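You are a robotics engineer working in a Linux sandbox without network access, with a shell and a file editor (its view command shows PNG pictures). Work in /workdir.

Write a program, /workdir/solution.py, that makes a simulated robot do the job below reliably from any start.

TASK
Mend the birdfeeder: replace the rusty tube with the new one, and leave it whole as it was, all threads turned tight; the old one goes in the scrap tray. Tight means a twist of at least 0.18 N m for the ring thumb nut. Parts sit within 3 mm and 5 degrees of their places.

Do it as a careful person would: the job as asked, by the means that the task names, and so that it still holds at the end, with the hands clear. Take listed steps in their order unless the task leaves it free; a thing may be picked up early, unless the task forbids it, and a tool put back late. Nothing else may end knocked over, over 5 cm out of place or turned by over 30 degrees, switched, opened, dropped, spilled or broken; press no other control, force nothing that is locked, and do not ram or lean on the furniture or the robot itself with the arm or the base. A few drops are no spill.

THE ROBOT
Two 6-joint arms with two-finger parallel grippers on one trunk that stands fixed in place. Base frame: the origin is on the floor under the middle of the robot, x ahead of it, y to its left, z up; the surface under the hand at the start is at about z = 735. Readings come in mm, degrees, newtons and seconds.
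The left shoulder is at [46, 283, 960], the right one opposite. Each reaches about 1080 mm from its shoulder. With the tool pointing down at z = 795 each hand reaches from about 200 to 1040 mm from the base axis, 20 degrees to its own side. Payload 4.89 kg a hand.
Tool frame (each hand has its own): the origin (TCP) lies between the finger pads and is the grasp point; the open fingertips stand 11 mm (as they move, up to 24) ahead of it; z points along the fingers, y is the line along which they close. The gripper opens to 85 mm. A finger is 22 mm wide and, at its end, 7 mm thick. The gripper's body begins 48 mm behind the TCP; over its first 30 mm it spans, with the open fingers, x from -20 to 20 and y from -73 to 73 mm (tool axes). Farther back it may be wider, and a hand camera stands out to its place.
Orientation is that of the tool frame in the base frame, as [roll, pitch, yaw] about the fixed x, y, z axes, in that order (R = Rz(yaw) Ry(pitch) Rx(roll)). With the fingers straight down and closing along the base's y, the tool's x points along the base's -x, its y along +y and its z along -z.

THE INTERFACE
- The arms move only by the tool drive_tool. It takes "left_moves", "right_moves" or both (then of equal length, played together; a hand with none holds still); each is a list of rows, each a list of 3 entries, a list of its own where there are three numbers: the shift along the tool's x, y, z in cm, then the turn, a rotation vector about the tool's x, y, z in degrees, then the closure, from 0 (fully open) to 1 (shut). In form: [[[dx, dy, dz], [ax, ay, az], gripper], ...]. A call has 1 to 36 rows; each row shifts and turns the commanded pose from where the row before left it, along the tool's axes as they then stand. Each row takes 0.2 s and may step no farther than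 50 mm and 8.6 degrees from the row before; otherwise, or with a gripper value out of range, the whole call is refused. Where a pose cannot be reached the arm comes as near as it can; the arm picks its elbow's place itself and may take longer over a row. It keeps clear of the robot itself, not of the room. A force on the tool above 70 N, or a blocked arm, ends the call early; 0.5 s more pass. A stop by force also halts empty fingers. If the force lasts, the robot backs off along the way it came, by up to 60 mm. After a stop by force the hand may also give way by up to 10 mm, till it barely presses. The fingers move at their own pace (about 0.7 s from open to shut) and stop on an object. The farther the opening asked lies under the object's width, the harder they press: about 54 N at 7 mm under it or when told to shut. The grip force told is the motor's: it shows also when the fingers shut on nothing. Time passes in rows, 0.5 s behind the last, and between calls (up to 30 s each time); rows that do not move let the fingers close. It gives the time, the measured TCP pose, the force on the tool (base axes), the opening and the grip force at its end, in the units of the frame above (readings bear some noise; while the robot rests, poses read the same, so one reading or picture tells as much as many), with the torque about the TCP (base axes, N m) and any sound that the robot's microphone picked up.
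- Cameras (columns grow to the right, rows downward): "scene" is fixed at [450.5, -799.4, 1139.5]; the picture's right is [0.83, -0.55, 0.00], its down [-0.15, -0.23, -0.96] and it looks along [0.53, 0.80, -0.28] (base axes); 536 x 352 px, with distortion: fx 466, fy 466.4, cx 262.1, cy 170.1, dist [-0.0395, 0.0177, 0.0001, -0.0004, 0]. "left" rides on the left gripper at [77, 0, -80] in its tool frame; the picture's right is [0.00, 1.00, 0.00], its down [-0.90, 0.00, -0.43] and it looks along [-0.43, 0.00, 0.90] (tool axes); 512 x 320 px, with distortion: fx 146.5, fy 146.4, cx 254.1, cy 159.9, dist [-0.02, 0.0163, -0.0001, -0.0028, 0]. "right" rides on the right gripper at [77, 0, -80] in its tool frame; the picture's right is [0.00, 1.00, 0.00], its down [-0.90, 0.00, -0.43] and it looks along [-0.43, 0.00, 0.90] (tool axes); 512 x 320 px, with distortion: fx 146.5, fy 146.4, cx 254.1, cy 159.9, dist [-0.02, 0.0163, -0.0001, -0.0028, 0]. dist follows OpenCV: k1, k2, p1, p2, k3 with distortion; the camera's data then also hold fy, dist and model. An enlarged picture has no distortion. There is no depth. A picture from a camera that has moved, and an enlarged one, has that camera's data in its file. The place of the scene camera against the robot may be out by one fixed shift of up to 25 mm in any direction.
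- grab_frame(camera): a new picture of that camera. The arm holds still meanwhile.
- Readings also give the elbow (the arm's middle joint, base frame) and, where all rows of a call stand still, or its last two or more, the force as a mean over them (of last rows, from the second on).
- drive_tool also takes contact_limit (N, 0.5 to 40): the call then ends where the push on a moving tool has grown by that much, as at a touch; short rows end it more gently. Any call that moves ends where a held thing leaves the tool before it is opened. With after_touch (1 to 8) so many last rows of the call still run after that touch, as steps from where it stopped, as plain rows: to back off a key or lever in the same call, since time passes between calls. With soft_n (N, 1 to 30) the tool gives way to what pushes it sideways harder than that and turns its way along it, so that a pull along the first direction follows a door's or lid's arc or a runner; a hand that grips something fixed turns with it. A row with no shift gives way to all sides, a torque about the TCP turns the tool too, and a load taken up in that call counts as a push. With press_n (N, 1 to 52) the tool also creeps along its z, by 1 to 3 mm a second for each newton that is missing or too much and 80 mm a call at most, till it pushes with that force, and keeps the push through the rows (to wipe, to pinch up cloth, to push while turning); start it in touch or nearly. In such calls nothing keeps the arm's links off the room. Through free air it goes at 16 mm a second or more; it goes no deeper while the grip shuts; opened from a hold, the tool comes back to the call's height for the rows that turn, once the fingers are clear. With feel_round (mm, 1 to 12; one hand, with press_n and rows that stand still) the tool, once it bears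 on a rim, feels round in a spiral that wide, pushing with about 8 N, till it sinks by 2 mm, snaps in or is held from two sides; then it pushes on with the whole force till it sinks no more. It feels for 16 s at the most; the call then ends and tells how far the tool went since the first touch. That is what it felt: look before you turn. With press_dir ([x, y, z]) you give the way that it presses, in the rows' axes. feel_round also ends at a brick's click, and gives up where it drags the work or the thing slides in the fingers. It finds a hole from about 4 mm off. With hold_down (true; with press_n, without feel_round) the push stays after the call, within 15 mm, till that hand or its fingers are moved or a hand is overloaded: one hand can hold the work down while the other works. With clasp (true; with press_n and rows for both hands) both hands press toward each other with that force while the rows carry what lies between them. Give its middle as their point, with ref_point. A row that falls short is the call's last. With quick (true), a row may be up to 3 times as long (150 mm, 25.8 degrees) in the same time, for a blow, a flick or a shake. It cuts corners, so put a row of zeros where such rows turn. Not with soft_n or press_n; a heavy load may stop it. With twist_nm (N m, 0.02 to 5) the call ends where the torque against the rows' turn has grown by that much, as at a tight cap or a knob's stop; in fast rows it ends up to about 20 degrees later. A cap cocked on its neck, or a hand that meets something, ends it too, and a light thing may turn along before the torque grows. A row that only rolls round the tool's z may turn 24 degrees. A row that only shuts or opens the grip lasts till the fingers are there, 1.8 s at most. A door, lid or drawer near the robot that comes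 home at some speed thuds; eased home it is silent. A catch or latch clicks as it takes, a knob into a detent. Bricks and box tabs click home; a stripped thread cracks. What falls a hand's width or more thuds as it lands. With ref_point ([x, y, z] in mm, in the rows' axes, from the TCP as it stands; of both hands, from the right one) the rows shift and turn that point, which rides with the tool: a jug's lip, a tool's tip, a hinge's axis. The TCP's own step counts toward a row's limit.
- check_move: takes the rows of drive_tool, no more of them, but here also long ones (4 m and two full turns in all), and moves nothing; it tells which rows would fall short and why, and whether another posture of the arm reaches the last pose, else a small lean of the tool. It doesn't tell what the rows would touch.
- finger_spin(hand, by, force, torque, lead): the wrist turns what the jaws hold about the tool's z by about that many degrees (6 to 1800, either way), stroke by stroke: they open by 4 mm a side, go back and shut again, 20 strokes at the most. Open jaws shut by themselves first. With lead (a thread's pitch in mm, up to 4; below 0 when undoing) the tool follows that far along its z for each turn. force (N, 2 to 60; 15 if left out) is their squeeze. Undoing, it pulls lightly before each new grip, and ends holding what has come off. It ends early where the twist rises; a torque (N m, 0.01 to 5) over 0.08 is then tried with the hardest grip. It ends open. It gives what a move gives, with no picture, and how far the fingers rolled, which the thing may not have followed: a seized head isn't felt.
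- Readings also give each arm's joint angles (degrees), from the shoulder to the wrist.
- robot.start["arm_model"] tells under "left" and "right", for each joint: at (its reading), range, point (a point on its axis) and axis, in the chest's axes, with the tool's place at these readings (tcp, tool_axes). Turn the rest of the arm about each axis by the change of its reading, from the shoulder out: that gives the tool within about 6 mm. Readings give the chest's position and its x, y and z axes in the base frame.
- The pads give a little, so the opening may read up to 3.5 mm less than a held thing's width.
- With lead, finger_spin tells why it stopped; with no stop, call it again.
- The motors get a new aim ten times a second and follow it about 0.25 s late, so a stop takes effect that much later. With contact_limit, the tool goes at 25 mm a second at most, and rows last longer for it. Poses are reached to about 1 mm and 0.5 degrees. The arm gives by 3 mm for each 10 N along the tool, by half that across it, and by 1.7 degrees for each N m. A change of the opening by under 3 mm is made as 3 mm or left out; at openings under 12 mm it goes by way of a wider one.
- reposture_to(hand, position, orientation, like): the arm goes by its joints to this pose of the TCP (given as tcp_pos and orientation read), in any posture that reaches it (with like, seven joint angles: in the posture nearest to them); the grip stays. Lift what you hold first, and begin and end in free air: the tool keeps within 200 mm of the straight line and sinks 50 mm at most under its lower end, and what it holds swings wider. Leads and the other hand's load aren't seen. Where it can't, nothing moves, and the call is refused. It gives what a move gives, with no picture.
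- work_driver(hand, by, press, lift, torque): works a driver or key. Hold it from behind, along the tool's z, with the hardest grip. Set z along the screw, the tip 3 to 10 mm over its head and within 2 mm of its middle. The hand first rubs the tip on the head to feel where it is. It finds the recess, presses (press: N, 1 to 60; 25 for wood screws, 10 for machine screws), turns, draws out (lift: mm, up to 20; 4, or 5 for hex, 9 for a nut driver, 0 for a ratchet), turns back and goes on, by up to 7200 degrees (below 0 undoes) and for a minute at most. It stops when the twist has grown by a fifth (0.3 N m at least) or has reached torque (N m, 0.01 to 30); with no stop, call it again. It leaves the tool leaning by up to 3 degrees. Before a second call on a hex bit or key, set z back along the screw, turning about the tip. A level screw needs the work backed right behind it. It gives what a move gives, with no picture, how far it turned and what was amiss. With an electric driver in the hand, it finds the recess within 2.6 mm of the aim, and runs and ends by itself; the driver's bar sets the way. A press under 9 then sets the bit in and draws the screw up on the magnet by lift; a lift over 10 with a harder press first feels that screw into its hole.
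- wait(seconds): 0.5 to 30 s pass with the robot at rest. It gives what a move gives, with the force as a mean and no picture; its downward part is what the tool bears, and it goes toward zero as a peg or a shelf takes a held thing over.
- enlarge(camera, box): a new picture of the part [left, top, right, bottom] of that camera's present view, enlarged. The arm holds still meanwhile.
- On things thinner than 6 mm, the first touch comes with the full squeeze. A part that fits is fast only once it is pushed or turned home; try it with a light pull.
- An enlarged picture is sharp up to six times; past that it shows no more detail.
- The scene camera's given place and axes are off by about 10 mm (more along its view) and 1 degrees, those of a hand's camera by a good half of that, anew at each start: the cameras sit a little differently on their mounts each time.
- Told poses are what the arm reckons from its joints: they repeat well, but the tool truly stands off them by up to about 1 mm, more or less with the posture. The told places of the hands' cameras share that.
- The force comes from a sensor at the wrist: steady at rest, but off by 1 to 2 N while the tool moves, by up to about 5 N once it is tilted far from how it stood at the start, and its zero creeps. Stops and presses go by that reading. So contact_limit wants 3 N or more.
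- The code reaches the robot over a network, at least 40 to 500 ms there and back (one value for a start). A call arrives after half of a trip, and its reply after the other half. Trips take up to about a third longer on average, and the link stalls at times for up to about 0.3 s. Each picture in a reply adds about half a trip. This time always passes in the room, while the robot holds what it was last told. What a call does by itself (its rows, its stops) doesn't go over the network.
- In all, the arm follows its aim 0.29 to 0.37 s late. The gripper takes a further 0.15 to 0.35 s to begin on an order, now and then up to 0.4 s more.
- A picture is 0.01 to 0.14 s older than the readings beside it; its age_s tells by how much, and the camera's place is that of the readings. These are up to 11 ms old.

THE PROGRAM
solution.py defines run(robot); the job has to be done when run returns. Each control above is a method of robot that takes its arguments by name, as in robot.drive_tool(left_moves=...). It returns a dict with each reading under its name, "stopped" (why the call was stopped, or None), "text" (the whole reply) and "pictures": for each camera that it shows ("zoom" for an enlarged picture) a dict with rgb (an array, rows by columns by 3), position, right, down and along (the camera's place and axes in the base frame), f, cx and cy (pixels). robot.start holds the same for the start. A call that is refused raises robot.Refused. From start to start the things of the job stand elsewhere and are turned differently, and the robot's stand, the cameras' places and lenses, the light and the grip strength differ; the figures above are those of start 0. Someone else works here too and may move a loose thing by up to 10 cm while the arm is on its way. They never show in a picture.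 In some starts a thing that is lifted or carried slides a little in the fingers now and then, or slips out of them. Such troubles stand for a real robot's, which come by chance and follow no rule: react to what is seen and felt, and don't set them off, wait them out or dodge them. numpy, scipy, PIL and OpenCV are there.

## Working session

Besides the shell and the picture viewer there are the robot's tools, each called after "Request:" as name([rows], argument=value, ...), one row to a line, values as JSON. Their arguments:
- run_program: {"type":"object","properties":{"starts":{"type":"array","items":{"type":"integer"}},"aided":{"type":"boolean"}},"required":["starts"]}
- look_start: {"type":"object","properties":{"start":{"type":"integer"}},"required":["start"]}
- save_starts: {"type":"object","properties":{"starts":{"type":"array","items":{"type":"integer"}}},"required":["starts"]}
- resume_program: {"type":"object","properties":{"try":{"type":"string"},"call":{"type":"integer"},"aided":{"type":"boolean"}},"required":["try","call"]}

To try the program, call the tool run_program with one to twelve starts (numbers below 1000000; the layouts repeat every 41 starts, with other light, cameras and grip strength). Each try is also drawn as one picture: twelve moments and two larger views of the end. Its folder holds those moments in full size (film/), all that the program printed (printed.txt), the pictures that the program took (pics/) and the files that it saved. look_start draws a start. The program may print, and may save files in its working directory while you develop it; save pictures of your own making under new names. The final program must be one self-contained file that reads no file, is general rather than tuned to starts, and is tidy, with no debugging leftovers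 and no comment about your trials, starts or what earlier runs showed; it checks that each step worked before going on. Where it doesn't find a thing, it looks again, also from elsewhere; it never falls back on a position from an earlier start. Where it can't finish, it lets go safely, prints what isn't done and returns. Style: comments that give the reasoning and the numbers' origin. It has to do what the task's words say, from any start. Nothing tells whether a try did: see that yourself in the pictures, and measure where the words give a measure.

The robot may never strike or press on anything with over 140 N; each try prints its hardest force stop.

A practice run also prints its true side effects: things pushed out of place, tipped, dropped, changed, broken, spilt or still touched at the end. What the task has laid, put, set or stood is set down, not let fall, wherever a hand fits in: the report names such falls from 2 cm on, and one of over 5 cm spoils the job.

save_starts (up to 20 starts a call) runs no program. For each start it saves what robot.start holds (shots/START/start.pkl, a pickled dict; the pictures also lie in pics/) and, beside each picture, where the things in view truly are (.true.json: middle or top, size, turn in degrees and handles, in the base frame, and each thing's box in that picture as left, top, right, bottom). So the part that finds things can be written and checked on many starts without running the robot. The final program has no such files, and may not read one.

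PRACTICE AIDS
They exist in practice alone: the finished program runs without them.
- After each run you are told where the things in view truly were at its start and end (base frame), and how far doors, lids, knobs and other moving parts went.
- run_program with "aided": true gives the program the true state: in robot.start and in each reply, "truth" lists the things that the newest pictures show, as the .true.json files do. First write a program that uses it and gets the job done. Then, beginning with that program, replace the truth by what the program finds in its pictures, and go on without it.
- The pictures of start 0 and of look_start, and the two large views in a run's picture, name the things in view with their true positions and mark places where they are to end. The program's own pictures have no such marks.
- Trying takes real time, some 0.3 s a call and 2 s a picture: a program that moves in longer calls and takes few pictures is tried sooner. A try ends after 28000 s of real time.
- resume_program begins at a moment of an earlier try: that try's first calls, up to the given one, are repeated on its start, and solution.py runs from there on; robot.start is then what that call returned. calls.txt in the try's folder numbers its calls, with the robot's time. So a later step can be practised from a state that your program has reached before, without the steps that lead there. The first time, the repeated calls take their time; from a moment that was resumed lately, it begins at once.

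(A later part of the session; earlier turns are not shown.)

```bash
cd /workdir && sed -n 1,450p src/d_job.py
```

```text
# --------------------------------------------------------------------------- the job

DOWN = np.diag([-1.0, 1.0, -1.0])   # the tool's axes when it points down a part's axis
# Middles of overlapping pictures that cover the table, those in front of the robot first.
SWEEP = [on_table(p) for p in ((520, 200), (780, 200), (780, -200), (520, -200), (780, 0),
                               (780, 420), (520, 420), (1000, 200), (1000, -200), (650, -420))]
HIGH = 310.0    # at this height the fingers clear the tallest thing, the 265 mm leaflet
SLANT = 22      # lean for looking at a tube; from straight above its hoops hide each other
SURE = 0.65     # share of an outline on edges that makes a fit sure; wrong shapes get under half
TIGHT = 0.28    # the twist of 0.18 that is asked for, and half as much again to be sure


@dataclass
class Grasp:
    """A planned grip: the part's width there, and the opening to come with."""

    arm: Arm
    part: Pose      # where the part is (a reversible one perhaps counted from its other end)
    tool: Pose
    width: float
    opening: float
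    final: bool     # whether the part can go to its goal in this grip


def grips(thing, pose, askew):
    """Ways to take a thing, as (cost, part pose, tool pose, width): those in which it can go on
    the rod or, if askew, all pinches from all sides, to bring it to free table and stand it up."""
    holds, leans, bites = [(0, thing.grip, 0, thing.width)], thing.leans, [(thing.bite, 0)]
    if askew:
        holds = {(side * y, z, side * slant, width)
                 for y, z, slant, width in thing.holds for side in (1, -1)}
        # Against a wall only the ends of the pads, or one half of their width, get at the part.
        leans, bites = range(-175, 180, 10), [(8, 0), (3, 0), (6, 6), (6, -6)]
    floor = pose(thing.points)[:, 2].min()
    for end, (y, z, slant, width), yaw, lean in itertools.product(
            thing.ends(pose)[:1 + thing.reversible], sorted(holds), range(0, 360, 15), leans):
        frame = end @ Pose(0 * Z, turn(yaw * Z)) @ Pose((0, y, z), turn(slant * X))
        axes = frame.R @ turn(-lean * Y) @ DOWN
        if angle(axes[:, 2], -Z) > STEEPEST:
            continue
        # To set the part down the tool may lean 55 degrees, or 35 with the camera under it.
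        # The tilt that is left then is the cost, more so if it takes yet another grip.
        tilt = max(0, angle(axes[:, 2], -end.z) - (35 if axes[:, 0] @ end.z < -0.3 else 55))
        cost = (tilt / 10 + 3 * (tilt > 0.7 * thing.tipping) if askew
                else abs(lean - leans[0]) / 20)
        for bite, aside in bites:
            tool = Pose(frame.p + axes @ (aside, 0, bite - fingertip(width)), axes)
            tips = tool(hand_corners(width, width + 10)[[0, 6]])[..., 2].min()
            lift = max(0, floor + 1.8 - tips)  # keep the fingertips off what the part lies on
            tool = tool.shifted(lift * Z)
            if (lift < 7 and bite + lift * axes[2, 2] > 2
                    and clearance(tool, width + 3, roomy(width), end(thing.points)) > 0):
                loose = (lift + bites[0][0] - bite + 2 * abs(aside)) / 10
                yield cost + loose + 3 * abs(axes[2, 1]), end, tool, width


class Job:
    """Keeps account of where each thing is, and works out the next move from that alone. So
    after a setback it only has to find the part again to go on."""

    def __init__(self, robot):
        self.arms = [Arm(robot, "left"), Arm(robot, "right")]
        self.busy = None                        # the arm that is out over the table
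        self.where = {}                         # poses of the things that are not in a hand
        self.stacked = [OLD_TUBE, *WHOLE[1:]]   # what sits on the rod, from the bottom up
        self.prepared = False                   # whether cameras and table have been measured
        self.tight = False                      # whether the nut has been tightened anew
        self.free = np.zeros(GRID.shape[:2], bool)  # cells seen to be bare table
        self.balked = []                        # tool poses at which the fingers met something
        self.moving = None                      # the thing whose move is not finished
        self.doubts = 0                         # grasps given up since the last one that held

    # ---- what is where

    def obstacles(self, but=None):
        points = [pose(DISH_SURFACE if thing is DISH else thing.points[::2])
                  for thing, pose in self.where.items() if thing is not but]
        if ROOF in self.stacked and but is not ROOF:
            points.append(self.where[DISH](UNDER_ROOF))
        return np.concatenate(points)

    def alike(self, thing):
        """Pieces of the other known things that have much the same colour."""
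        colours = {"gold": ("gold", "rust"), "rust": ("orange",)}.get(thing.colour, (thing.colour,))
        known = dict(self.where)
        known.update({arm.load.thing: arm.carried for arm in self.arms if arm.load})
        return [piece for other, pose in known.items()
                if other is not thing and other.colour in colours for piece in other.at(pose)]

    def seat_of(self, thing):
        return Pose(self.where[DISH].p + Z * thing.seat)

    def off_rod(self, pose):
        return norm((pose.p - self.where[DISH].p)[:2])

    def strays(self):
        """Parts that lie loose in the dish or on its rim."""
        return [thing for thing in (OLD_TUBE, *WHOLE)
                if thing in self.where and thing not in self.stacked
                and self.off_rod(self.where[thing].shifted(self.where[thing].R @ thing.middle))
                < DISH.radius]

    # ---- getting about

    def use(self, arm):
        if self.busy not in (None, arm):
            self.retire()
        self.busy = arm

    def retire(self):
        if self.busy:
            self.travel(self.busy, self.busy.home)
        self.busy = None

    def aloft(self, arm, tool):
        """The pose, raised till hand and load are 11 mm over the rod, or over the nut on it."""
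        top = NUT.seat + NUT.height if NUT in self.stacked else ROD_TOP
        return tool.shifted(Z * max(0, TABLE + top + 11 - arm.lowest(tool)))

    def rise(self, arm):
        above = self.aloft(arm, arm.aim)
        if above.p[2] - arm.aim.p[2] > 2:
            arm.move(above, 15 if arm.load else 35)

    def travel(self, arm, target):
        """Go straight up, then across at a safe height to the target or a place over it."""
        self.use(arm)
        self.rise(arm)
        target = arm.within_reach(self.aloft(arm, target))
        arm.glide([self.aloft(arm, pose) for pose in arm.path(target)])

    def arm_for(self, point):
        """The arm to look at a place with: one with room to lean there, best the busy one."""
        return max(self.arms, key=lambda arm: (
            arm.from_other(point) > 350,
            arm.reach(arm.facing(point + 200 * Z, -Z)) + 60 * (arm is self.busy)))

    def hover(self, arm, point, height, lean=0, side=0, roll=0):
        """Point the tool at a place from a height over it, leaning outward more if reach asks
        it. Returns whether there is such a pose."""
        outward, sideways = arm.plane(point, -Z)
        for lean in range(lean, 56, 3):
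            z = turn(side * outward) @ turn(-lean * sideways) @ -Z
            tool = arm.facing(point + height * z / z[2], z, roll)
            if arm.reach(tool) > 15 and not arm.cramped(tool):
                self.travel(arm, tool)
                return True
        return False

    # ---- finding things

    def survey(self):
        """Map the bare table, and find the feeder and the tray."""
        for arm in self.arms:
            arm.move(arm.home)
            self.map_table(arm.look(on_table(arm.home.p), math.inf))
        found = {}
        for count, place in enumerate(SWEEP):
            if count >= 4 and len(found) == 2:
                break
            view = self.scan(place)
            for thing in (FEEDER, TRAY) if view else ():
                for point in sightings(view, thing, [], False):
                    pose, match = fit([view], shifted_guesses(thing, Pose(point), 20), [])
                    # The cameras are not calibrated yet, so half a match will do.
                    if match > found.get(thing, (None, SURE / 2))[1]:
                        found[thing] = pose, match
        if len(found) < 2:
            raise Trouble("the feeder or the scrap tray is nowhere to be seen")
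        self.where[TRAY] = found[TRAY][0]
        self.set_dish(found[FEEDER][0])

    def map_table(self, view):
        """Note the bare table in a view. A wall may stand where it ends, so the arms stay 20 mm
        inside its width."""
        self.free |= sample(view.masks["table"], view.project(GRID)) > 0.5
        width = GRID[0, self.free.sum(0) * CELL > 80, 1]
        for arm in self.arms:
            arm.room = np.max(width * arm.outer - 20, initial=arm.room)

    def scan(self, place):
        """A wide picture of a place, taken from over everything on the table."""
        arm = self.arm_for(place)
        if not self.hover(arm, place, HIGH):
            return None
        view = arm.look(place, 200)
        self.map_table(view)
        return view

    def set_dish(self, pose):
        shift = pose.p - self.where.get(DISH, pose).p
        self.where[DISH] = pose
        for thing in self.stacked:
            self.where[thing] = (self.where[thing].shifted(shift) if thing in self.where
                                 else self.seat_of(thing))

    def calibrate(self, arm):
        """Find how the camera really sits on the hand (it may be out by several mm), from the
        rims of dish and roof seen with the wrist rolled and leant in different ways."""
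        views, outlines = [], []
        for lean, roll in ((38, 0), (22, 85), (10, 150), (10, -150), (22, -85), (22, 0)):
            middle = self.where[DISH].p + 60 * Z
            if self.hover(arm, middle, 185, lean, roll=roll):
                view = arm.look(middle, 125)
                guess = Guess(FEEDER, self.where[DISH], (9, 9, 9, 0, 0, 0))
                _, x = fit_area([view], [guess], [])
                views.append(view)
                outlines.append(Outline(view, FEEDER.at(guess(x)), view.masks["green"],
                                        view.masks["table"], 6))
        spread = np.array([5, 5, 8, 0.6, 0.6, 0.6, 20, 20])  # of the mount, as stated; of the dish

        def feeder(x):
            for view in views:
                view.remount(x[:6])
            return self.where[DISH].shifted([*x[6:], 0])

        def misfit(x):
            pieces = FEEDER.at(feeder(x))
            return np.concatenate([outline.misfit(pieces) for outline in outlines] + [x / spread])

        x = np.zeros(8)
        for loss in ("soft_l1", "cauchy", "cauchy"):
            x = least_squares(misfit, x, loss=loss, x_scale=spread).x
            pieces = FEEDER.at(feeder(x))
            outlines = [Outline(view, pieces, view.masks["green"], view.masks["table"], 4)
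                        for view in views]
        # A good fit has some 90 edge points a picture, a fifth of a pixel off.
        if (abs(misfit(x)) < 1).sum() < 300:
            return False
        arm.mount = x[:6]
        self.set_dish(feeder(x))
        return True

    def see_dish(self, arm):
        """Measure where the dish, and so the rod, stands now; it is not fixed to the table."""
        for radius, spread in ((110, 4), (200, 40)):
            view = arm.look(self.where[DISH].p + 60 * Z, radius)
            pose, match = fit([view], shifted_guesses(DISH, self.where[DISH], spread),
                              self.alike(DISH))
            if match > SURE / 2:  # the roof may hide half of the rim
                self.set_dish(pose)
                return view
        raise Setback("the dish is not seen where it stood")

    def see(self, arm, thing, spread):
        """Measure a loose thing anew near its last place. Returns whether it is there. A close
        look only confirms an earlier one and shows every flaw, so less is asked of it."""
        pose = self.where[thing]
        view = arm.look(pose(thing.middle), 1.2 * thing.size + 2 * spread)
        pose, match = fit([view], shifted_guesses(thing, pose, spread), self.alike(thing))
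        if match > self.needed(thing, pose) * (0.7 if spread < 10 else 1):
            self.where[thing] = pose
            return True
        return False

    def crowded(self, thing, pose):
        """Whether a thing is in or at the dish or the tray."""
        return any(norm((pose.p - self.where[other].p)[:2]) < other.radius + thing.size
                   for other in (DISH, TRAY) if other is not thing)

    def needed(self, thing, pose):
        """The match to ask of a fit: less where dish or tray hide the thing. The roof is too big
        to be hidden, and the dish's own edges make a false one match by up to 0.4."""
        if self.crowded(thing, pose) and thing not in self.stacked:
            return SURE * (0.7 if thing is ROOF else 0.5)
        return SURE * (0.8 if thing.mesh else 1)

    def find(self, thing, near):
        """Search for a thing, beginning near a place; a weak match counts only if no better one
        turns up. Returns whether it was found."""
        self.forget(thing)
        best, most, seen = None, 0, []
        for point in self.places(thing, near):
            if any(norm(point - other) < 25 for other in seen):
                continue
            seen.append(point)
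            pose, match = self.examine(thing, point)
            if match > max(most, self.needed(thing, pose)):
                best, most = pose, match
                if most > min(SURE, 1.5 * self.needed(thing, pose)):
                    break
        if best is None:
            return False
        seat = self.seat_of(thing)
        if norm(best.p - seat.p) < 4 and best.tilt < 6:
            best = Pose(seat.p, aligning(best.z, Z) @ best.R)
            self.stacked.append(thing)
        self.where[thing] = best
        return True

    def places(self, thing, near):
        """Where to look closely: at the feeder if the thing was lost over it (the hand stops up
        to 100 mm after a slip), then wherever a scan of the table shows the thing's colour."""
        rod = self.where[DISH].p
        if norm((near - rod)[:2]) < 100 + 2 * thing.radius:
            yield rod
        flanks = [rod + (60, 170, 0), rod + (60, -170, 0)]  # these show what the feeder hides
        ground = DISH.at(self.where[DISH]) + TRAY.at(self.where[TRAY])
        known = self.alike(thing) + [piece for other, pose in self.where.items()
                                     if other not in (DISH, TRAY) for piece in other.at(pose)]
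        for place in [on_table(near)] + sorted(SWEEP + flanks, key=lambda p: norm(p - near)):
            view = self.scan(place)
            if view:
                yield from sightings(view, thing, known, view.cover(ground) > 0)

    def examine(self, thing, point):
        """Look at a place from four sides. Returns how the thing would lie there, and the match."""
        arm, views, alike = self.arm_for(point), [], self.alike(thing)
        off_rod = self.off_rod(Pose(point))
        if off_rod < 1:  # the whole feeder; upright, the thing would be on its seat
            foot, span = self.seat_of(thing), np.array([75, 75, ROD_TOP + 25])
        else:
            foot = Pose(on_table(point, DISH_FLOOR * (off_rod < DISH.radius)))
            span = np.array([15, 15, 25]) + thing.size * np.array([0.5, 0.5, 1])
        middle = on_table(point, span[2] / 2)
        # The wrist is rolled so that the camera's own offset adds to the slant.
        for lean, side, roll in ((10, -25, 70), (32, 0, 0), (10, 25, -70),
                                 (SLANT, 0, -30) if thing.mesh else (0, 0, -140)):
            if self.hover(arm, middle, HIGH - span[2] / 2, lean, side, roll):
                views.append(arm.look(middle, span[0] + thing.size + 15))
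        if len(views) < 2:
            return foot, 0
        pose, match = fit(views, shifted_guesses(thing, foot, 10), alike)
        if thing is ROOF and off_rod < DISH.radius:
            pose, match = better((pose, match), fit_propped(views, self.where[DISH]))
        if match < 1.3 * SURE * (0.8 if thing.mesh else 1):
            pose, match = better((pose, match),
                                 fit_fallen(views, thing, on_table(point), span, alike))
        if thing.reversible:
            pose = min(thing.ends(pose), key=lambda end: end.tilt)
        # Depth is good to 4 mm. Away from dish and tray nothing lies higher than on the roof.
        height = pose(thing.points)[:, 2].min() - TABLE
        if height < -4 or height > 18 and not self.crowded(thing, pose):
            return pose, 0
        return pose.shifted(-Z * height * (height < 4)), match

    def see_load(self, arm):
        """Measure how the part sits in the fingers: it can slide along and turn in the pads."""
        load, tool = arm.load, arm.pose
        thing, alike = load.thing, self.alike(arm.load.thing)
        view = arm.look(arm.carried(thing.middle), 1.2 * thing.size + 10)
        slid = fit([view], [Guess(thing, arm.carried, (4, 0.7, 4, 0, 0, 0), tool.R)], alike)
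        turned = fit([view], [Guess(thing, arm.carried, (5, 0.7, 5, 0, 10, 0), tool.R)], alike)
        # A turn that moves the outline by less than 1.5 mm cannot be told from none, nor can one
        # of the nut in the plane of its ring, which the camera sees edge-on.
        shows = math.radians(angle(slid[0].z, turned[0].z)) * thing.size > 1.5
        edge_on = thing is NUT and load.width < 2 * NUT.width
        pose, match = better(slid, turned) if shows and not edge_on else slid
        if match > SURE / 2:
            load.pose = tool.inverse() @ pose

    # ---- taking

    def plan_grasp(self, thing, goal):
        """The handiest grasp of either arm, if there is any; best one that serves for the goal."""
        obstacles, best, least = self.obstacles(but=thing), None, math.inf
        for askew in (False, True):
            if least < 5:
                break
            ways = sorted(grips(thing, self.where[thing], askew), key=lambda way: way[0])
            for arm in self.arms:
                spare = self.reach_for(arm, thing, goal)
                final = spare > 0 and not askew
                basis = 5 * (not final) + np.clip(1 - spare / 60, 0, 1)
                for cost, part, tool, width in ways:
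                    cost += basis + 0.3 * (arm is not self.busy) + self.misgivings(tool)
                    for extra, opening in ((0, roomy(width)), (0.7, width + 10)):  # if it is tight
                        if cost + extra < least:
                            total = cost + extra + arm.awkwardness(tool, width, opening, obstacles)
                            if total < least:
                                best, least = Grasp(arm, part, tool, width, opening, final), total
        return best

    def misgivings(self, tool):
        """Cost of a pose like one that failed, or with the wrist out where the leaflet stands."""
        behind = tool(-242 * Z)[0] - self.where[DISH].p[0] - DISH.radius
        return max(0, behind / 15) + 2 * sum(
            norm(tool.p - other.p) < 20 and abs(tool.R[:, 1] @ other.R[:, 1]) > 0.9
            for other in self.balked)

    @staticmethod
    def reach_for(arm, thing, point):
        """Reach to spare with the part held over the rod's height at a point."""
        z = turn(-thing.leans[0] * arm.plane(point, -Z)[1]) @ -Z
        return arm.reach(arm.facing(on_table(point, ROD_TOP + thing.grip) - 16 * z, z))

    def take(self, thing, grasp):
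        """Grip a thing and lift it. It is measured from on high, from just over it and from
        between the fingers, since it may be moved meanwhile. Returns whether it is held."""
        arm, hold = grasp.arm, grasp.part.inverse() @ grasp.tool
        self.where[thing] = grasp.part
        behind = grasp.tool.inverse()(grasp.part(thing.points))[:, 2].min()
        back = Pose(Z * (behind - fingertip(grasp.opening) - 10))  # fingertips 10 mm short of it
        arm.opening = grasp.opening
        self.travel(arm, grasp.tool @ back)
        if self.moved(arm, thing, 15, 8):
            return False
        arm.move(self.where[thing] @ hold @ back)
        if self.moved(arm, thing, 6, 4):
            return False
        arm.settle(self.where[thing] @ hold @ back)
        if arm.probe(arm.path(self.where[thing] @ hold, 5), 6):
            self.balked.append(self.where[thing] @ hold)
            raise Setback(f"the fingers met something on their way to the {thing.name}")
        if thing not in self.stacked and self.moved(arm, thing, 4, 2.5):
            self.withdraw(arm)
            return False
        if not arm.close(grasp.width):
            arm.open(grasp.opening)
            self.balked.append(arm.pose)
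            raise Setback(f"the fingers missed the {thing.name}")
        # Closing centres the part between the pads and lays it flat against them.
        held = arm.pose.inverse() @ self.where[thing]
        held = held.turned(aligning(held.R @ hold.R[:, 1], Y), held(hold.p))
        self.pick(arm, thing, held.shifted(Y * (hold.inverse().p[1] - held.p[1])))
        if thing is NUT and self.on_rod(arm):
            self.unscrew(arm)
        elif not grasp.final and not self.on_rod(arm):  # it may lie under the dish's rim
            arm.probe(arm.path(arm.aim @ Pose(-25 * Z), 5), 6)
        self.rise(arm)
        return True

    def moved(self, arm, thing, spread, slack):
        """Measure a thing anew. Returns whether it is off by more than the slack, in mm or in
        thirds of that in degrees, so that the grasp has to be planned again."""
        before = self.where[thing]
        # In the dish, or askew and close up, one picture tells less than the four that found it.
        if thing in self.strays() or before.tilt > 10 and spread < 10:
            return False
        if thing in self.stacked:
            self.see_dish(arm)
        if (thing is NUT or thing not in self.stacked) and not self.see(arm, thing, spread):
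            raise Setback(f"the {thing.name} is not where it was")
        now = self.where[thing]
        if norm(now.p - before.p) < slack and norm(turn_of(now.R @ before.R.T)) < 3 * slack:
            return False
        self.doubts += 1
        if self.doubts % 3 == 0:
            raise Setback(f"the pictures disagree about the {thing.name}")
        return True

    def tip_roof(self):
        """An upturned roof stands on its knob, or rests on knob and edge, and can only be taken
        where its edge is raised. A fingertip presses it down on the side that faces away from a
        hand. Returns whether there was a way to do so."""
        lying, others = self.where[ROOF], self.obstacles(but=ROOF)
        knob, top = ROOF.width / 2, on_table(lying(ROOF.height * Z))
        slope = math.degrees(math.atan2(ROOF.height - 2, ROOF.radius - knob))  # the edge is 2 thick
```

```bash
cd /workdir && sed -n 451,900p src/d_job.py
```

```text
        level = Pose(top + ROOF.height * Z, turn(180 * X))
        for heading in (0, 30, -30, 60, -60, 90, -90, 120, -120):
            side = turn(heading * Z) @ X
            self.where[ROOF] = level.turned(turn(slope * np.cross(Z, side)), top + knob * side)
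            x, y, z = self.where[ROOF].inverse()(others).T
            if np.any((np.hypot(x, y) < ROOF.radius) & (abs(z + 10) < 12)):
                continue  # the edge would come down on something
            # The whole fingertip is on the roof. It aims 14 mm over the table: the roof stops it.
            point = on_table(lying.p + (ROOF.radius - 13) * unit(side - lying.z * (side @ lying.z)))
            arm = self.arm_for(point)
            tool = arm.facing(point + (14 + fingertip(12)) * Z, -Z)
            if arm.awkwardness(tool, 12, 12, others) < math.inf and self.plan_grasp(ROOF, point):
                self.use(arm)
                self.moving, arm.opening = ROOF, 12
                self.travel(arm, tool)
                arm.move(tool.shifted(55 * Z))
                arm.probe(arm.path(tool, 3))
                # The pad does not slide, so from the touch on it goes out with the tipping roof.
                arm.probe(arm.path(tool.shifted(13 * side), 2), 10)
                return True
        self.where[ROOF] = lying
        return False

    def pick(self, arm, thing, held):
        arm.load, self.doubts = Load(thing, held, arm.opening), 0
        self.forget(thing)

    def forget(self, thing):
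        self.where.pop(thing, None)
        if thing in self.stacked:
            self.stacked.remove(thing)

    def on_rod(self, arm):
        """Whether the rod is in the load."""
        return self.off_rod(arm.carried) < 6 and arm.carried.p[2] < TABLE + ROD_TOP + 1

    def withdraw(self, arm):
        """Draw the open fingers back off whatever is between them."""
        if self.aloft(arm, arm.aim).p[2] > arm.aim.p[2]:
            arm.move(arm.aim @ Pose(-45 * Z), 20)

    # ---- setting down

    def plan_release(self, arm, point, tilts=(0,), roll=0.0):
        """The best tool pose that has the load stand on a point, or lean by one of the tilts."""
        load, obstacles = arm.load, self.obstacles()
        choices = []
        for yaw in range(0, 360, 10):
            upright = Pose(point, turn(yaw * Z)) @ load.pose.inverse()
            for tilt in tilts:
                righting = turn_of(aligning(upright.z, -Z))
                tool = upright.turned(turn(tilt * righting / max(norm(righting), 1e-6)), point)
                tool = tool.shifted(Z * (point[2] - arm.lowest(tool)))
                cost = arm.awkwardness(tool, load.width, roomy(load.width), obstacles, roll)
                drop = (tool @ load.pose)(load.thing.points)[:, 2].min() - point[2]
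                choices.append((cost + tilt / 10 + drop / 3, tool))
        cost, tool = min(choices, key=lambda choice: choice[0])
        return tool if cost < math.inf else None

    def free_spots(self, thing, arms):
        """Places of bare table with room for a thing and the fingers, the handiest first."""
        free = ~grown(~grown(self.free, 3), 3)
        room = cv2.distanceTransform(free.astype(np.uint8), cv2.DIST_L2, 5) * CELL
        for other, pose in self.where.items():
            away = np.linalg.norm((GRID - pose.p)[..., :2], axis=-1)
            room = np.minimum(room, away - other.radius)
        dish = self.where[DISH].p
        # Near the feeder and on the robot's side of it, with 55 mm to spare where that can be.
        cost = (np.linalg.norm(GRID - dish + 60 * X, axis=-1)
                + 10 * np.maximum(0, thing.size + 55 - room))
        cost[room < thing.size + 15] = np.inf
        for index in np.argsort(cost[::3, ::3], axis=None)[:400]:
            cell = np.unravel_index(index, cost[::3, ::3].shape)
            spot = GRID[::3, ::3][cell]
            tools = [(arm, arm.facing(spot + 200 * Z, -Z)) for arm in arms]
            if cost[::3, ::3][cell] < np.inf and all(arm.reach(tool) > 40 and not arm.cramped(tool)
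                                                     for arm, tool in tools):
                yield spot

    def park(self, arm, for_both=False):
        """Stand the load on free table."""
        thing = arm.load.thing
        for _ in range(4):
            spot = next(self.free_spots(thing, self.arms if for_both else [arm]), None)
            if spot is None:
                break
            if self.set_down(arm, spot):
                return
            self.free &= np.linalg.norm(GRID - spot, axis=-1) > thing.size + 20
        raise Trouble(f"there is no free place for the {thing.name}")

    def set_down(self, arm, point):
        """Lower the load onto a point till it is felt to stand, let go and look at it. Returns
        False, still holding it, if something is in the way."""
        thing = arm.load.thing
        # It settles on its foot from a tilt short of tipping; else it is laid down as it comes.
        tilts = (*np.arange(0, 0.85 * thing.tipping, 7), 90, 150)
        tool = self.plan_release(arm, point, tilts)
        if tool is None:
            return False
        self.travel(arm, tool)
        arm.move(tool.shifted(80 * Z))  # over the tallest loose thing, a tube
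        self.see_load(arm)
        tool = self.plan_release(arm, point, tilts)
        if tool is None:
            return False
        arm.move(tool.shifted(80 * Z))
        heights = [*np.arange(75, 9, -5.0), *np.arange(8, -12, -2.0)]
        touched = arm.probe([tool.shifted(height * Z) for height in heights])
        slack = 7 + 0.2 * thing.size * (arm.carried.tilt > 5)  # an odd grip is less exact
        if touched and arm.pose.p[2] - tool.p[2] > slack:
            self.see_load(arm)  # the part may only have slid down in the fingers
            if arm.lowest(arm.pose) - point[2] > slack:
                return False
        pose = arm.carried
        if pose.tilt < thing.tipping:
            pose = Pose([*pose.p[:2], point[2]], aligning(pose.z, Z) @ pose.R)
        self.where[thing] = pose
        arm.release()
        self.withdraw(arm)
        if not self.see(arm, thing, 6):
            raise Setback(f"the {thing.name} does not stand where it was set down")
        return True

    def scrap(self, arm):
        """Stand the old tube in the middle of the tray."""
        tool = self.plan_release(arm, self.where[TRAY].p + TRAY_FLOOR * Z)
        if tool is not None:
            self.travel(arm, tool)
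            if not self.see(arm, TRAY, 10) and not self.see(arm, TRAY, 50):
                raise Trouble("the scrap tray is no longer where it stood")
            self.set_down(arm, self.where[TRAY].p + TRAY_FLOOR * Z)

    def scrapped(self):
        if OLD_TUBE not in self.where:
            return False
        x, y, z = self.where[TRAY].inverse()(self.where[OLD_TUBE](OLD_TUBE.middle))
        return abs(x) < 40 and abs(y) < 65 and z < 48

    # ---- building up

    def over_rod(self, arm, height):
        """The tool pose, nearest to the present one, that has the load upright on the rod's
        axis with its foot at a height."""
        part = arm.aim @ arm.load.pose
        part = Pose(self.where[DISH].p + height * Z, aligning(part.z, Z) @ part.R)
        return part @ arm.load.pose.inverse()

    def centre(self, arm, height):
        """Bring the load onto the rod's axis. Load and dish are measured by the same camera
        from the same pose, so the arm's own errors drop out."""
        for _ in range(3):
            self.see_dish(arm)
            self.see_load(arm)
            target = self.over_rod(arm, height)
            far = norm(target.p - arm.pose.p) > 5 or angle(target.z, arm.pose.z) > 3
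            arm.settle(target)
            if not far:
                break

    def lower(self, arm, start, end, slow):
        """Feel down the rod, slowly near the given heights. Returns the foot's height."""
        heights = [start]
        while heights[-1] > end:
            near = any(abs(heights[-1] - height) < 8 for height in slow)
            heights.append(heights[-1] - (1.5 if near else 5))
        arm.probe([self.over_rod(arm, height) for height in heights[1:]])
        return arm.carried.p[2] - TABLE

    def put_on(self, arm):
        """Slide the load down the rod to its seat and let go; keep it if the arm cannot."""
        thing, start = arm.load.thing, ROD_TOP + 11
        # The nut meets the thread at the rod's tip, with the wrist wound back for its first turn.
        seat, roll = (NUT.seat + THREAD, -100) if thing is NUT else (thing.seat, 0)
        tool = self.plan_release(arm, self.where[DISH].p + start * Z, roll=roll)
        if tool is None:
            return
        # A nut that fails may have turned unseen in the fingers; only a new grip mends that.
        for _ in range(1 if thing is NUT else 3):
            self.travel(arm, tool)
            self.centre(arm, start)
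            if thing is not NEW_TUBE:
                height = self.lower(arm, start, seat - 6, (ROD_TOP, seat))
            else:  # the socket leaves 1 mm of play, so measure again just over it
                height = self.lower(arm, start, seat + 20, ())
                if height < seat + 24:
                    self.centre(arm, seat + 16)
                    height = self.lower(arm, seat + 16, seat - 6, (seat + 4,))
            if height > seat + 3:
                arm.follow([arm.aim], press_n=8, feel_round=3.5,
                           press_dir=(arm.pose.R.T @ -Z).tolist())
                height = arm.carried.p[2] - TABLE
            if abs(height - seat) < 3 and (thing is not NUT or self.screw_on(arm)):
                self.seat(arm)
                self.withdraw(arm)
                self.check_seat(arm, thing)
                self.tight = thing is NUT
                return
        self.rise(arm)
        raise Setback(f"the {thing.name} does not go on the rod")

    def seat(self, arm):
        """Let go of the load on the rod."""
        thing, part = arm.load.thing, arm.carried
        self.stacked.append(thing)
        self.where[thing] = Pose([*self.where[DISH].p[:2], part.p[2]], aligning(part.z, Z) @ part.R)
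        arm.release()

    def check_seat(self, arm, thing):
        """The picture must show the thing on its seat, within the 3 mm that are asked."""
        self.see_dish(arm)
        seat = self.where[thing] = Pose(self.seat_of(thing).p, self.where[thing].R)
        view = arm.look(seat(thing.middle), 1.2 * thing.size + 15)
        guess = Guess(thing, seat, (0.7, 0.7, 4, 0, 0, 10 * (thing is NUT)))
        pose, match = fit([view], [guess], self.alike(thing))
        if match < SURE / 2 or norm(pose.p - seat.p) > 3:
            raise Setback(f"the {thing.name} is not seen on its seat")

    # ---- the thread

    def twist(self, arm, by, rate, **options):
        """Turn the held nut clockwise about its own axis, following the thread's lead. Returns
        why the turn was stopped, if it was."""
        # Centred in the hand, the turn is a pure roll, which may go three times as fast.
        centred = norm(arm.load.pose.p[:2]) < 1 and angle(arm.aim.z, -Z) < 1
        legs = math.ceil(abs(by) / 65)
        for _ in range(legs):
            # The nut is never quite centred, and a pull of 7 N drags or lifts the dish. So before
            # each leg the hand gives way, as far as that pull bends it (0.3 mm a newton).
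            pull = np.minimum(arm.reading("wrist_force"), (math.inf, math.inf, 0))
            start = arm.aim.shifted(0.3 * pull * (norm(pull) > 2))
            axis, pivot = (start.z, start.p) if centred else (-Z, start(arm.load.pose.p))
            angles = np.linspace(0, by / legs, math.ceil(abs(by) / legs / rate) + 1)
            stopped = arm.follow([start.turned(turn(a * axis), pivot)
                                  .shifted(axis * PITCH * a / 360) for a in angles], **options)
            if stopped:
                return stopped
        return None

    @staticmethod
    def threaded(arm):
        """Whether the nut resists a light pull."""
        return arm.probe([arm.aim.shifted(height * Z) for height in (1, 2, 3, 4, 5)])

    def regrip(self, arm, roll):
        """Let go of the ring, roll the wrist by half a turn or none, and take it again, centred."""
        self.seat(arm)
        nut = Pose(self.where[NUT].p, aligning(-arm.pose.z, Z) @ arm.pose.R @ DOWN)
        self.where[NUT] = nut  # the pads have laid the ring flat, so they tell its heading
        arm.follow([arm.aim @ Pose(0 * Z, turn(share * roll * Z)) for share in (0.5, 1)])
        view = self.see_dish(arm)
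        nut, match = fit([view], [Guess(NUT, self.where[NUT], (0, 0, 2, 0, 0, 0))], [])
        if match < SURE / 2:
            raise Setback("the nut is not seen on the rod")
        tool = Pose(nut(Z * (NUT.grip + fingertip(NUT.width) - NUT.bite)),
                    nut.R @ DOWN @ turn(roll * Z))
        arm.settle(tool)
        if not arm.close(NUT.width):
            arm.open(roomy(NUT.width))
            raise Setback("the fingers missed the nut's ring")
        self.pick(arm, NUT, arm.within_reach(tool).inverse() @ nut)

    def unscrew(self, arm):
        """Undo the held nut half a turn at a time, till it follows a light pull."""
        self.tight = False
        self.twist(arm, -12, 4)  # break it loose gently, so that the dish stays put
        for _ in range(16):      # twice the half turns that the thread is long
            self.twist(arm, -WRIST_LIMIT - arm.roll_of(arm.aim), 23)
            if not self.threaded(arm):
                return
            self.regrip(arm, 180)
        raise Trouble("the nut does not come off")

    def screw_on(self, arm):
        """Run the nut down and tighten it. Returns False, with the nut free again, if its thread
        does not take or binds before the nut is down."""
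        for stroke in range(16):
            gap = arm.carried.p[2] - TABLE - NUT.seat
            # A twist stop comes late in fast rows, so the last turn is made slowly.
            snug = self.twist(arm, WRIST_LIMIT - arm.roll_of(arm.aim), 6 if gap < 2.5 else 23,
                              twist_nm=0.1)
            if snug and arm.carried.p[2] - TABLE - NUT.seat > 2.5:
                self.unscrew(arm)
                return False
            if stroke == 0 and not self.threaded(arm):
                return False
            # The second tightening is the check: a tight nut resists within 5 degrees.
            if snug and self.tighten(arm, 30) and self.tighten(arm, 5):
                return True
            if arm.roll_of(arm.aim) > 30:
                self.regrip(arm, -180)
        raise Trouble("the nut does not come tight")

    def tighten(self, arm, most):
        """Turn slowly, by so many degrees at most. Returns whether the twist reached TIGHT. The
        stop goes by how much the twist grows, so it starts from a new grip, where there is none."""
        self.regrip(arm, -180 * (arm.roll_of(arm.aim) > WRIST_LIMIT - most))
        return "torque" in (self.twist(arm, most, 1, twist_nm=TIGHT) or "")

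    # ---- the whole

    def prepare(self):
        """Find the things and calibrate both hand cameras, before anything is touched."""
        self.survey()
        # The arm that is better placed for the feeder comes last, and so stays there.
        for arm in sorted(self.arms, key=lambda arm: self.reach_for(arm, NUT, self.where[DISH].p)):
            # A second try starts from where the first has moved the feeder's place to.
            if not (self.calibrate(arm) or self.calibrate(arm)):
                raise Trouble(f"the {arm.side} camera does not show the feeder clearly")
        self.find(NEW_TUBE, self.where[DISH].p + 200 * Y)
        self.prepared = True

    def next_part(self):
        """The part that goes on the rod next; None if something has to come off first."""
        count = len(self.stacked)
        return WHOLE[count] if count < len(WHOLE) and self.stacked == WHOLE[:count] else None

    def to_do(self):
        """Things to move, the most pressing first; a later one only if no hand gets at those."""
        for thing in (OLD_TUBE, *WHOLE):
            if thing in self.where:
                continue
            if thing in (BEAD, NUT) and ROOF in self.stacked:  # the roof may hide it
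                return self.stacked[-1:]
            if not self.find(thing, self.where[DISH].p):
                raise Trouble(f"the {thing.name} is nowhere to be seen")
        if self.strays():  # the parts over them may have to come off to get at them
            return self.strays() + self.stacked[-1:]
        if self.stacked == WHOLE and self.tight:
            return [] if self.scrapped() else [OLD_TUBE]
        if self.next_part() is None:
            return self.stacked[-1:]
        return [self.next_part() if self.scrapped() else OLD_TUBE]

    def bring(self, thing, grasp):
        """Move a thing on: to the tray, onto the rod if its turn has come, or to free table."""
        arm = grasp.arm
        due = thing is self.next_part() and self.scrapped() and self.strays() in ([], [thing])
        if self.take(thing, grasp):
            if grasp.final and thing is OLD_TUBE:
                self.scrap(arm)
            elif grasp.final and due:
                self.put_on(arm)
            if arm.load:  # after a poor grip, where either arm can take it properly
                self.park(arm, for_both=not grasp.final)

    def goal(self, thing):
        if thing is OLD_TUBE:
            return self.where[TRAY].p
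        return self.where[DISH if thing is self.next_part() else thing].p

    def work(self):
        """Move one part at a time till all is as asked. Ten moves do it if nothing goes wrong."""
        for _ in range(60):
            try:
                if self.step():
                    return
            except Setback as setback:
                print(f"Trying again: {setback}.")
        raise Trouble("too many moves went wrong")

    def step(self):
        """Make the next move. Returns whether the job is done."""
        if not self.prepared:
            self.prepare()
        if self.moving:
            self.recover(self.busy, self.moving)
            self.moving = None
        things = self.to_do()
        if not things:
            self.confirm(OLD_TUBE)
            return self.scrapped()
        for thing in things:
            grasp = self.plan_grasp(thing, self.goal(thing))
            if grasp:
                self.use(grasp.arm)
                self.moving = thing
                self.bring(thing, grasp)
                self.moving = None
                return False
        if things[0] is ROOF and self.where[ROOF].tilt > 120 and self.tip_roof():
            return False
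        raise Trouble(f"the {things[0].name} lies where no hand gets at it")

    def confirm(self, thing):
        """Look whether a loose thing is where it was left, and if not, find it."""
        middle = self.where[thing](thing.middle)
        arm = self.arm_for(middle)
        if not (self.hover(arm, middle, HIGH, SLANT * thing.mesh) and self.see(arm, thing, 10)):
            self.find(thing, middle)

    def let_go(self, arm):
        """Empty the hand without letting anything fall, and draw it back."""
        if arm.load and self.on_rod(arm):
            self.seat(arm)
        elif arm.load:
            with contextlib.suppress(Setback):
                self.park(arm)
        self.withdraw(arm)

    def recover(self, arm, thing):
        """After a setback, find the thing again, and the loose parts that it may have hit."""
        self.let_go(arm)
        near = self.where[thing].p if thing in self.where else arm.pose(40 * Z)
        self.find(thing, near)
        places = [near, self.where[thing].p] if thing in self.where else [near]
        for other in WHOLE:
            if other is not thing and other in self.where and other not in self.stacked:
                middle = self.where[other](other.middle)
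                if min(norm((middle - place)[:2]) for place in places) < 120:
                    self.confirm(other)

    def undone(self):
        steps = [f"put on the {thing.name}" for count, thing in enumerate(WHOLE, 1)
                 if self.stacked[:count] != WHOLE[:count]]
        steps += ["tighten the nut"] * (not self.tight)
        return ["scrap the rusty tube"] * (not self.scrapped()) + steps


def run(robot):
    """Do the job; whether or not it could be finished, end with both hands empty and clear."""
    job = Job(robot)
    try:
        job.work()
        print("Done: the feeder is whole with its new tube, and the rusty one is in the tray.")
    except (Trouble, robot.Refused) as trouble:
        print(f"Stopped: {trouble}. Not done: {', '.join(job.undone())}.")
    try:
        if job.busy:
            job.let_go(job.busy)
        job.retire()
    except (Trouble, robot.Refused) as trouble:
        print(f"The hands could not be cleared: {trouble}.")
```

```bash
cd /workdir && cat dev.py prep.py; cat lg.sh; ls runs/029_start63 | head -30; ls runs | tail -30
```

```text
# ======================= DEV HOOKS (not in the final file)
import pickle as _pk, sys as _sys, traceback as _tb
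_LOG=open('log.txt','w');_T={};_N=[0];_F=[0]
import time as _time
np.set_printoptions(precision=1,suppress=True,linewidth=200)
def _log(*a): print(*a,file=_LOG,flush=True)
_TN={COLLAR:'brass collar',ROOF:'feeder roof',BEAD:'spacer bead',NUT:'ring thumb nut',OLD_TUBE:'rusty tube',NEW_TUBE:'new tube',DISH:'birdfeeder dish',TRAY:'scrap tray',FEEDER:'birdfeeder dish'}
def _who():
    f=_sys._getframe(2);n=[]
    while f:
        k=f.f_code.co_name
        if k not in('follow','glide','run','_run','w','<module>','<lambda>','bring','_fit','_follow','_look','drive_tool','unmoved','<genexpr>','work') and f.f_globals is globals(): n.append(k)
        f=f.f_back
    return '<'.join(n[:3])
class _Spy:
    def __init__(s,r): s.r=r;s.start=r.start;s.Refused=r.Refused
    def drive_tool(s,**k):
        rep=s.r.drive_tool(**k);h='left' if 'left_moves' in k else 'right';g=lambda n:rep[h+'_'+n]
        heard=[l for l in rep['text'].split('\n') if 'heard' in l or 'felt' in l or 'since' in l]
        _log(f"{rep['time_s']:6.1f} {h[0]} {_who():28s} n{len(k[h+'_moves'])}",np.array(g('tcp_pos')),np.array(g('orientation')),'F',np.array(g('wrist_force')),'Mz',g('moment')[2],'w',g('width'),g('gripper_force'),'j',g('joint angles')[6],(rep['stopped'] or '')[11:100],*heard)
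        return rep
    def enlarge(s,**k):
        rep=s.r.enlarge(**k);s.pic=rep['pictures']['zoom']
        for t in rep.get('truth') or []: _T[t['name']]=t
        return rep
_look0=Arm.look
def _look(self,point,radius):
    v=_look0(self,point,radius);_N[0]+=1;v.n=_N[0]
    _pk.dump(dict(pic=self.robot.pic,tint=self.tint,mount=self.mount,p=self.pose.p,R=self.pose.R,w=self.reading('width'),truth=dict(_T),who=_who(),point=point),open(f'v{v.n:03d}.pkl','wb'))
    return v
Arm.look=_look
def _wrap(f):
    def _fit(views,guess,*a):
        _t0=_time.process_time();pose,m=f(views,guess,*a);_F[0]+=1
        _pk.dump(dict(views=[v.n for v in views],thing=guess[0].thing.name,guesses=[(g.pose.p,g.pose.R,g.spread.sum(0),g.axes) for g in guess],alike=[np.float32(x) for x in a[0]],pose=(pose.p,pose.R),m=m,who=_who(),cpu=_time.process_time()-_t0),open(f'f{_F[0]:03d}.pkl','wb'))
        th=(guess[0] if isinstance(guess,list) else guess).thing;t=_T.get(_TN[th]);e=''
        if t:
            c=pose(th.middle)-t['centre']
            e=f"err {c[:2] if th in(DISH,FEEDER,TRAY) else c} true tilt {t['tilt']} yaw {t['yaw']}"
        _log(f"         FIT v{views[0].n}+{len(views)-1} {_who()} {th.name} {pose.p} tilt {pose.tilt:.1f} yaw {math.degrees(math.atan2(pose.R[1,0],pose.R[0,0])):.0f} match {m:.2f}",e,f"#{_F[0]}")
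        return pose,m
    return _fit
fit=_wrap(fit)
_print=print
def print(*a,**k):
    if k: return _print(*a,**k)
    _log('PRINT',*a);_print(*a)
_run0=run
def run(robot):
    try: _run0(_Spy(robot))
    except Exception: _tb.print_exc(file=_LOG);_tb.print_exc(limit=-3)

# dev: only prepare, look at no more than 3 sightings, then look at the tube as `take` would
_places0=Job.places
def _places(self,thing,near):
    yield from itertools.islice(_places0(self,thing,near),4)
Job.places=_places
def _work(self):
    self.prepare()
    if NEW_TUBE not in self.where: print('NOT FOUND')
Job.work=_work
# usage: lg.sh run from to
awk -v a=$2 -v b=$3 '{ if ($1+0>0) t=$1+0; if (t>=a && t<=b) print }' runs/$1/log.txt | sed -E 's/ +/ /g; s/\(left hand\)|\(right hand\)//; s/the force on the tool changed.*/TOUCH/; s/true tilt/tt/; s/ring thumb nut/nut/; s/spacer bead/bead/; s/brass collar/collar/; s/\[ /[/g' | cut -c1-190
calls.txt
f001.pkl
f002.pkl
f003.pkl
f004.pkl
f005.pkl
f006.pkl
f007.pkl
f008.pkl
f009.pkl
f010.pkl
f011.pkl
f012.pkl
f013.pkl
f014.pkl
f015.pkl
f016.pkl
f017.pkl
f018.pkl
f019.pkl
f020.pkl
f021.pkl
f022.pkl
film
film.png
log.txt
pics
printed.txt
solution.py
v001.pkl
021_start12
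021_start2
021_start20
021_start31
021_start34
021_start35
022_start36
022_start38
022_start39
022_start40
022_start43
022_start46
022_start48
022_start50
022_start54
022_start63
022_start66
022_start78
029_start116
029_start157
029_start177
029_start179
029_start180
029_start185
029_start189
029_start191
029_start48
029_start63
029_start66
029_start78
```

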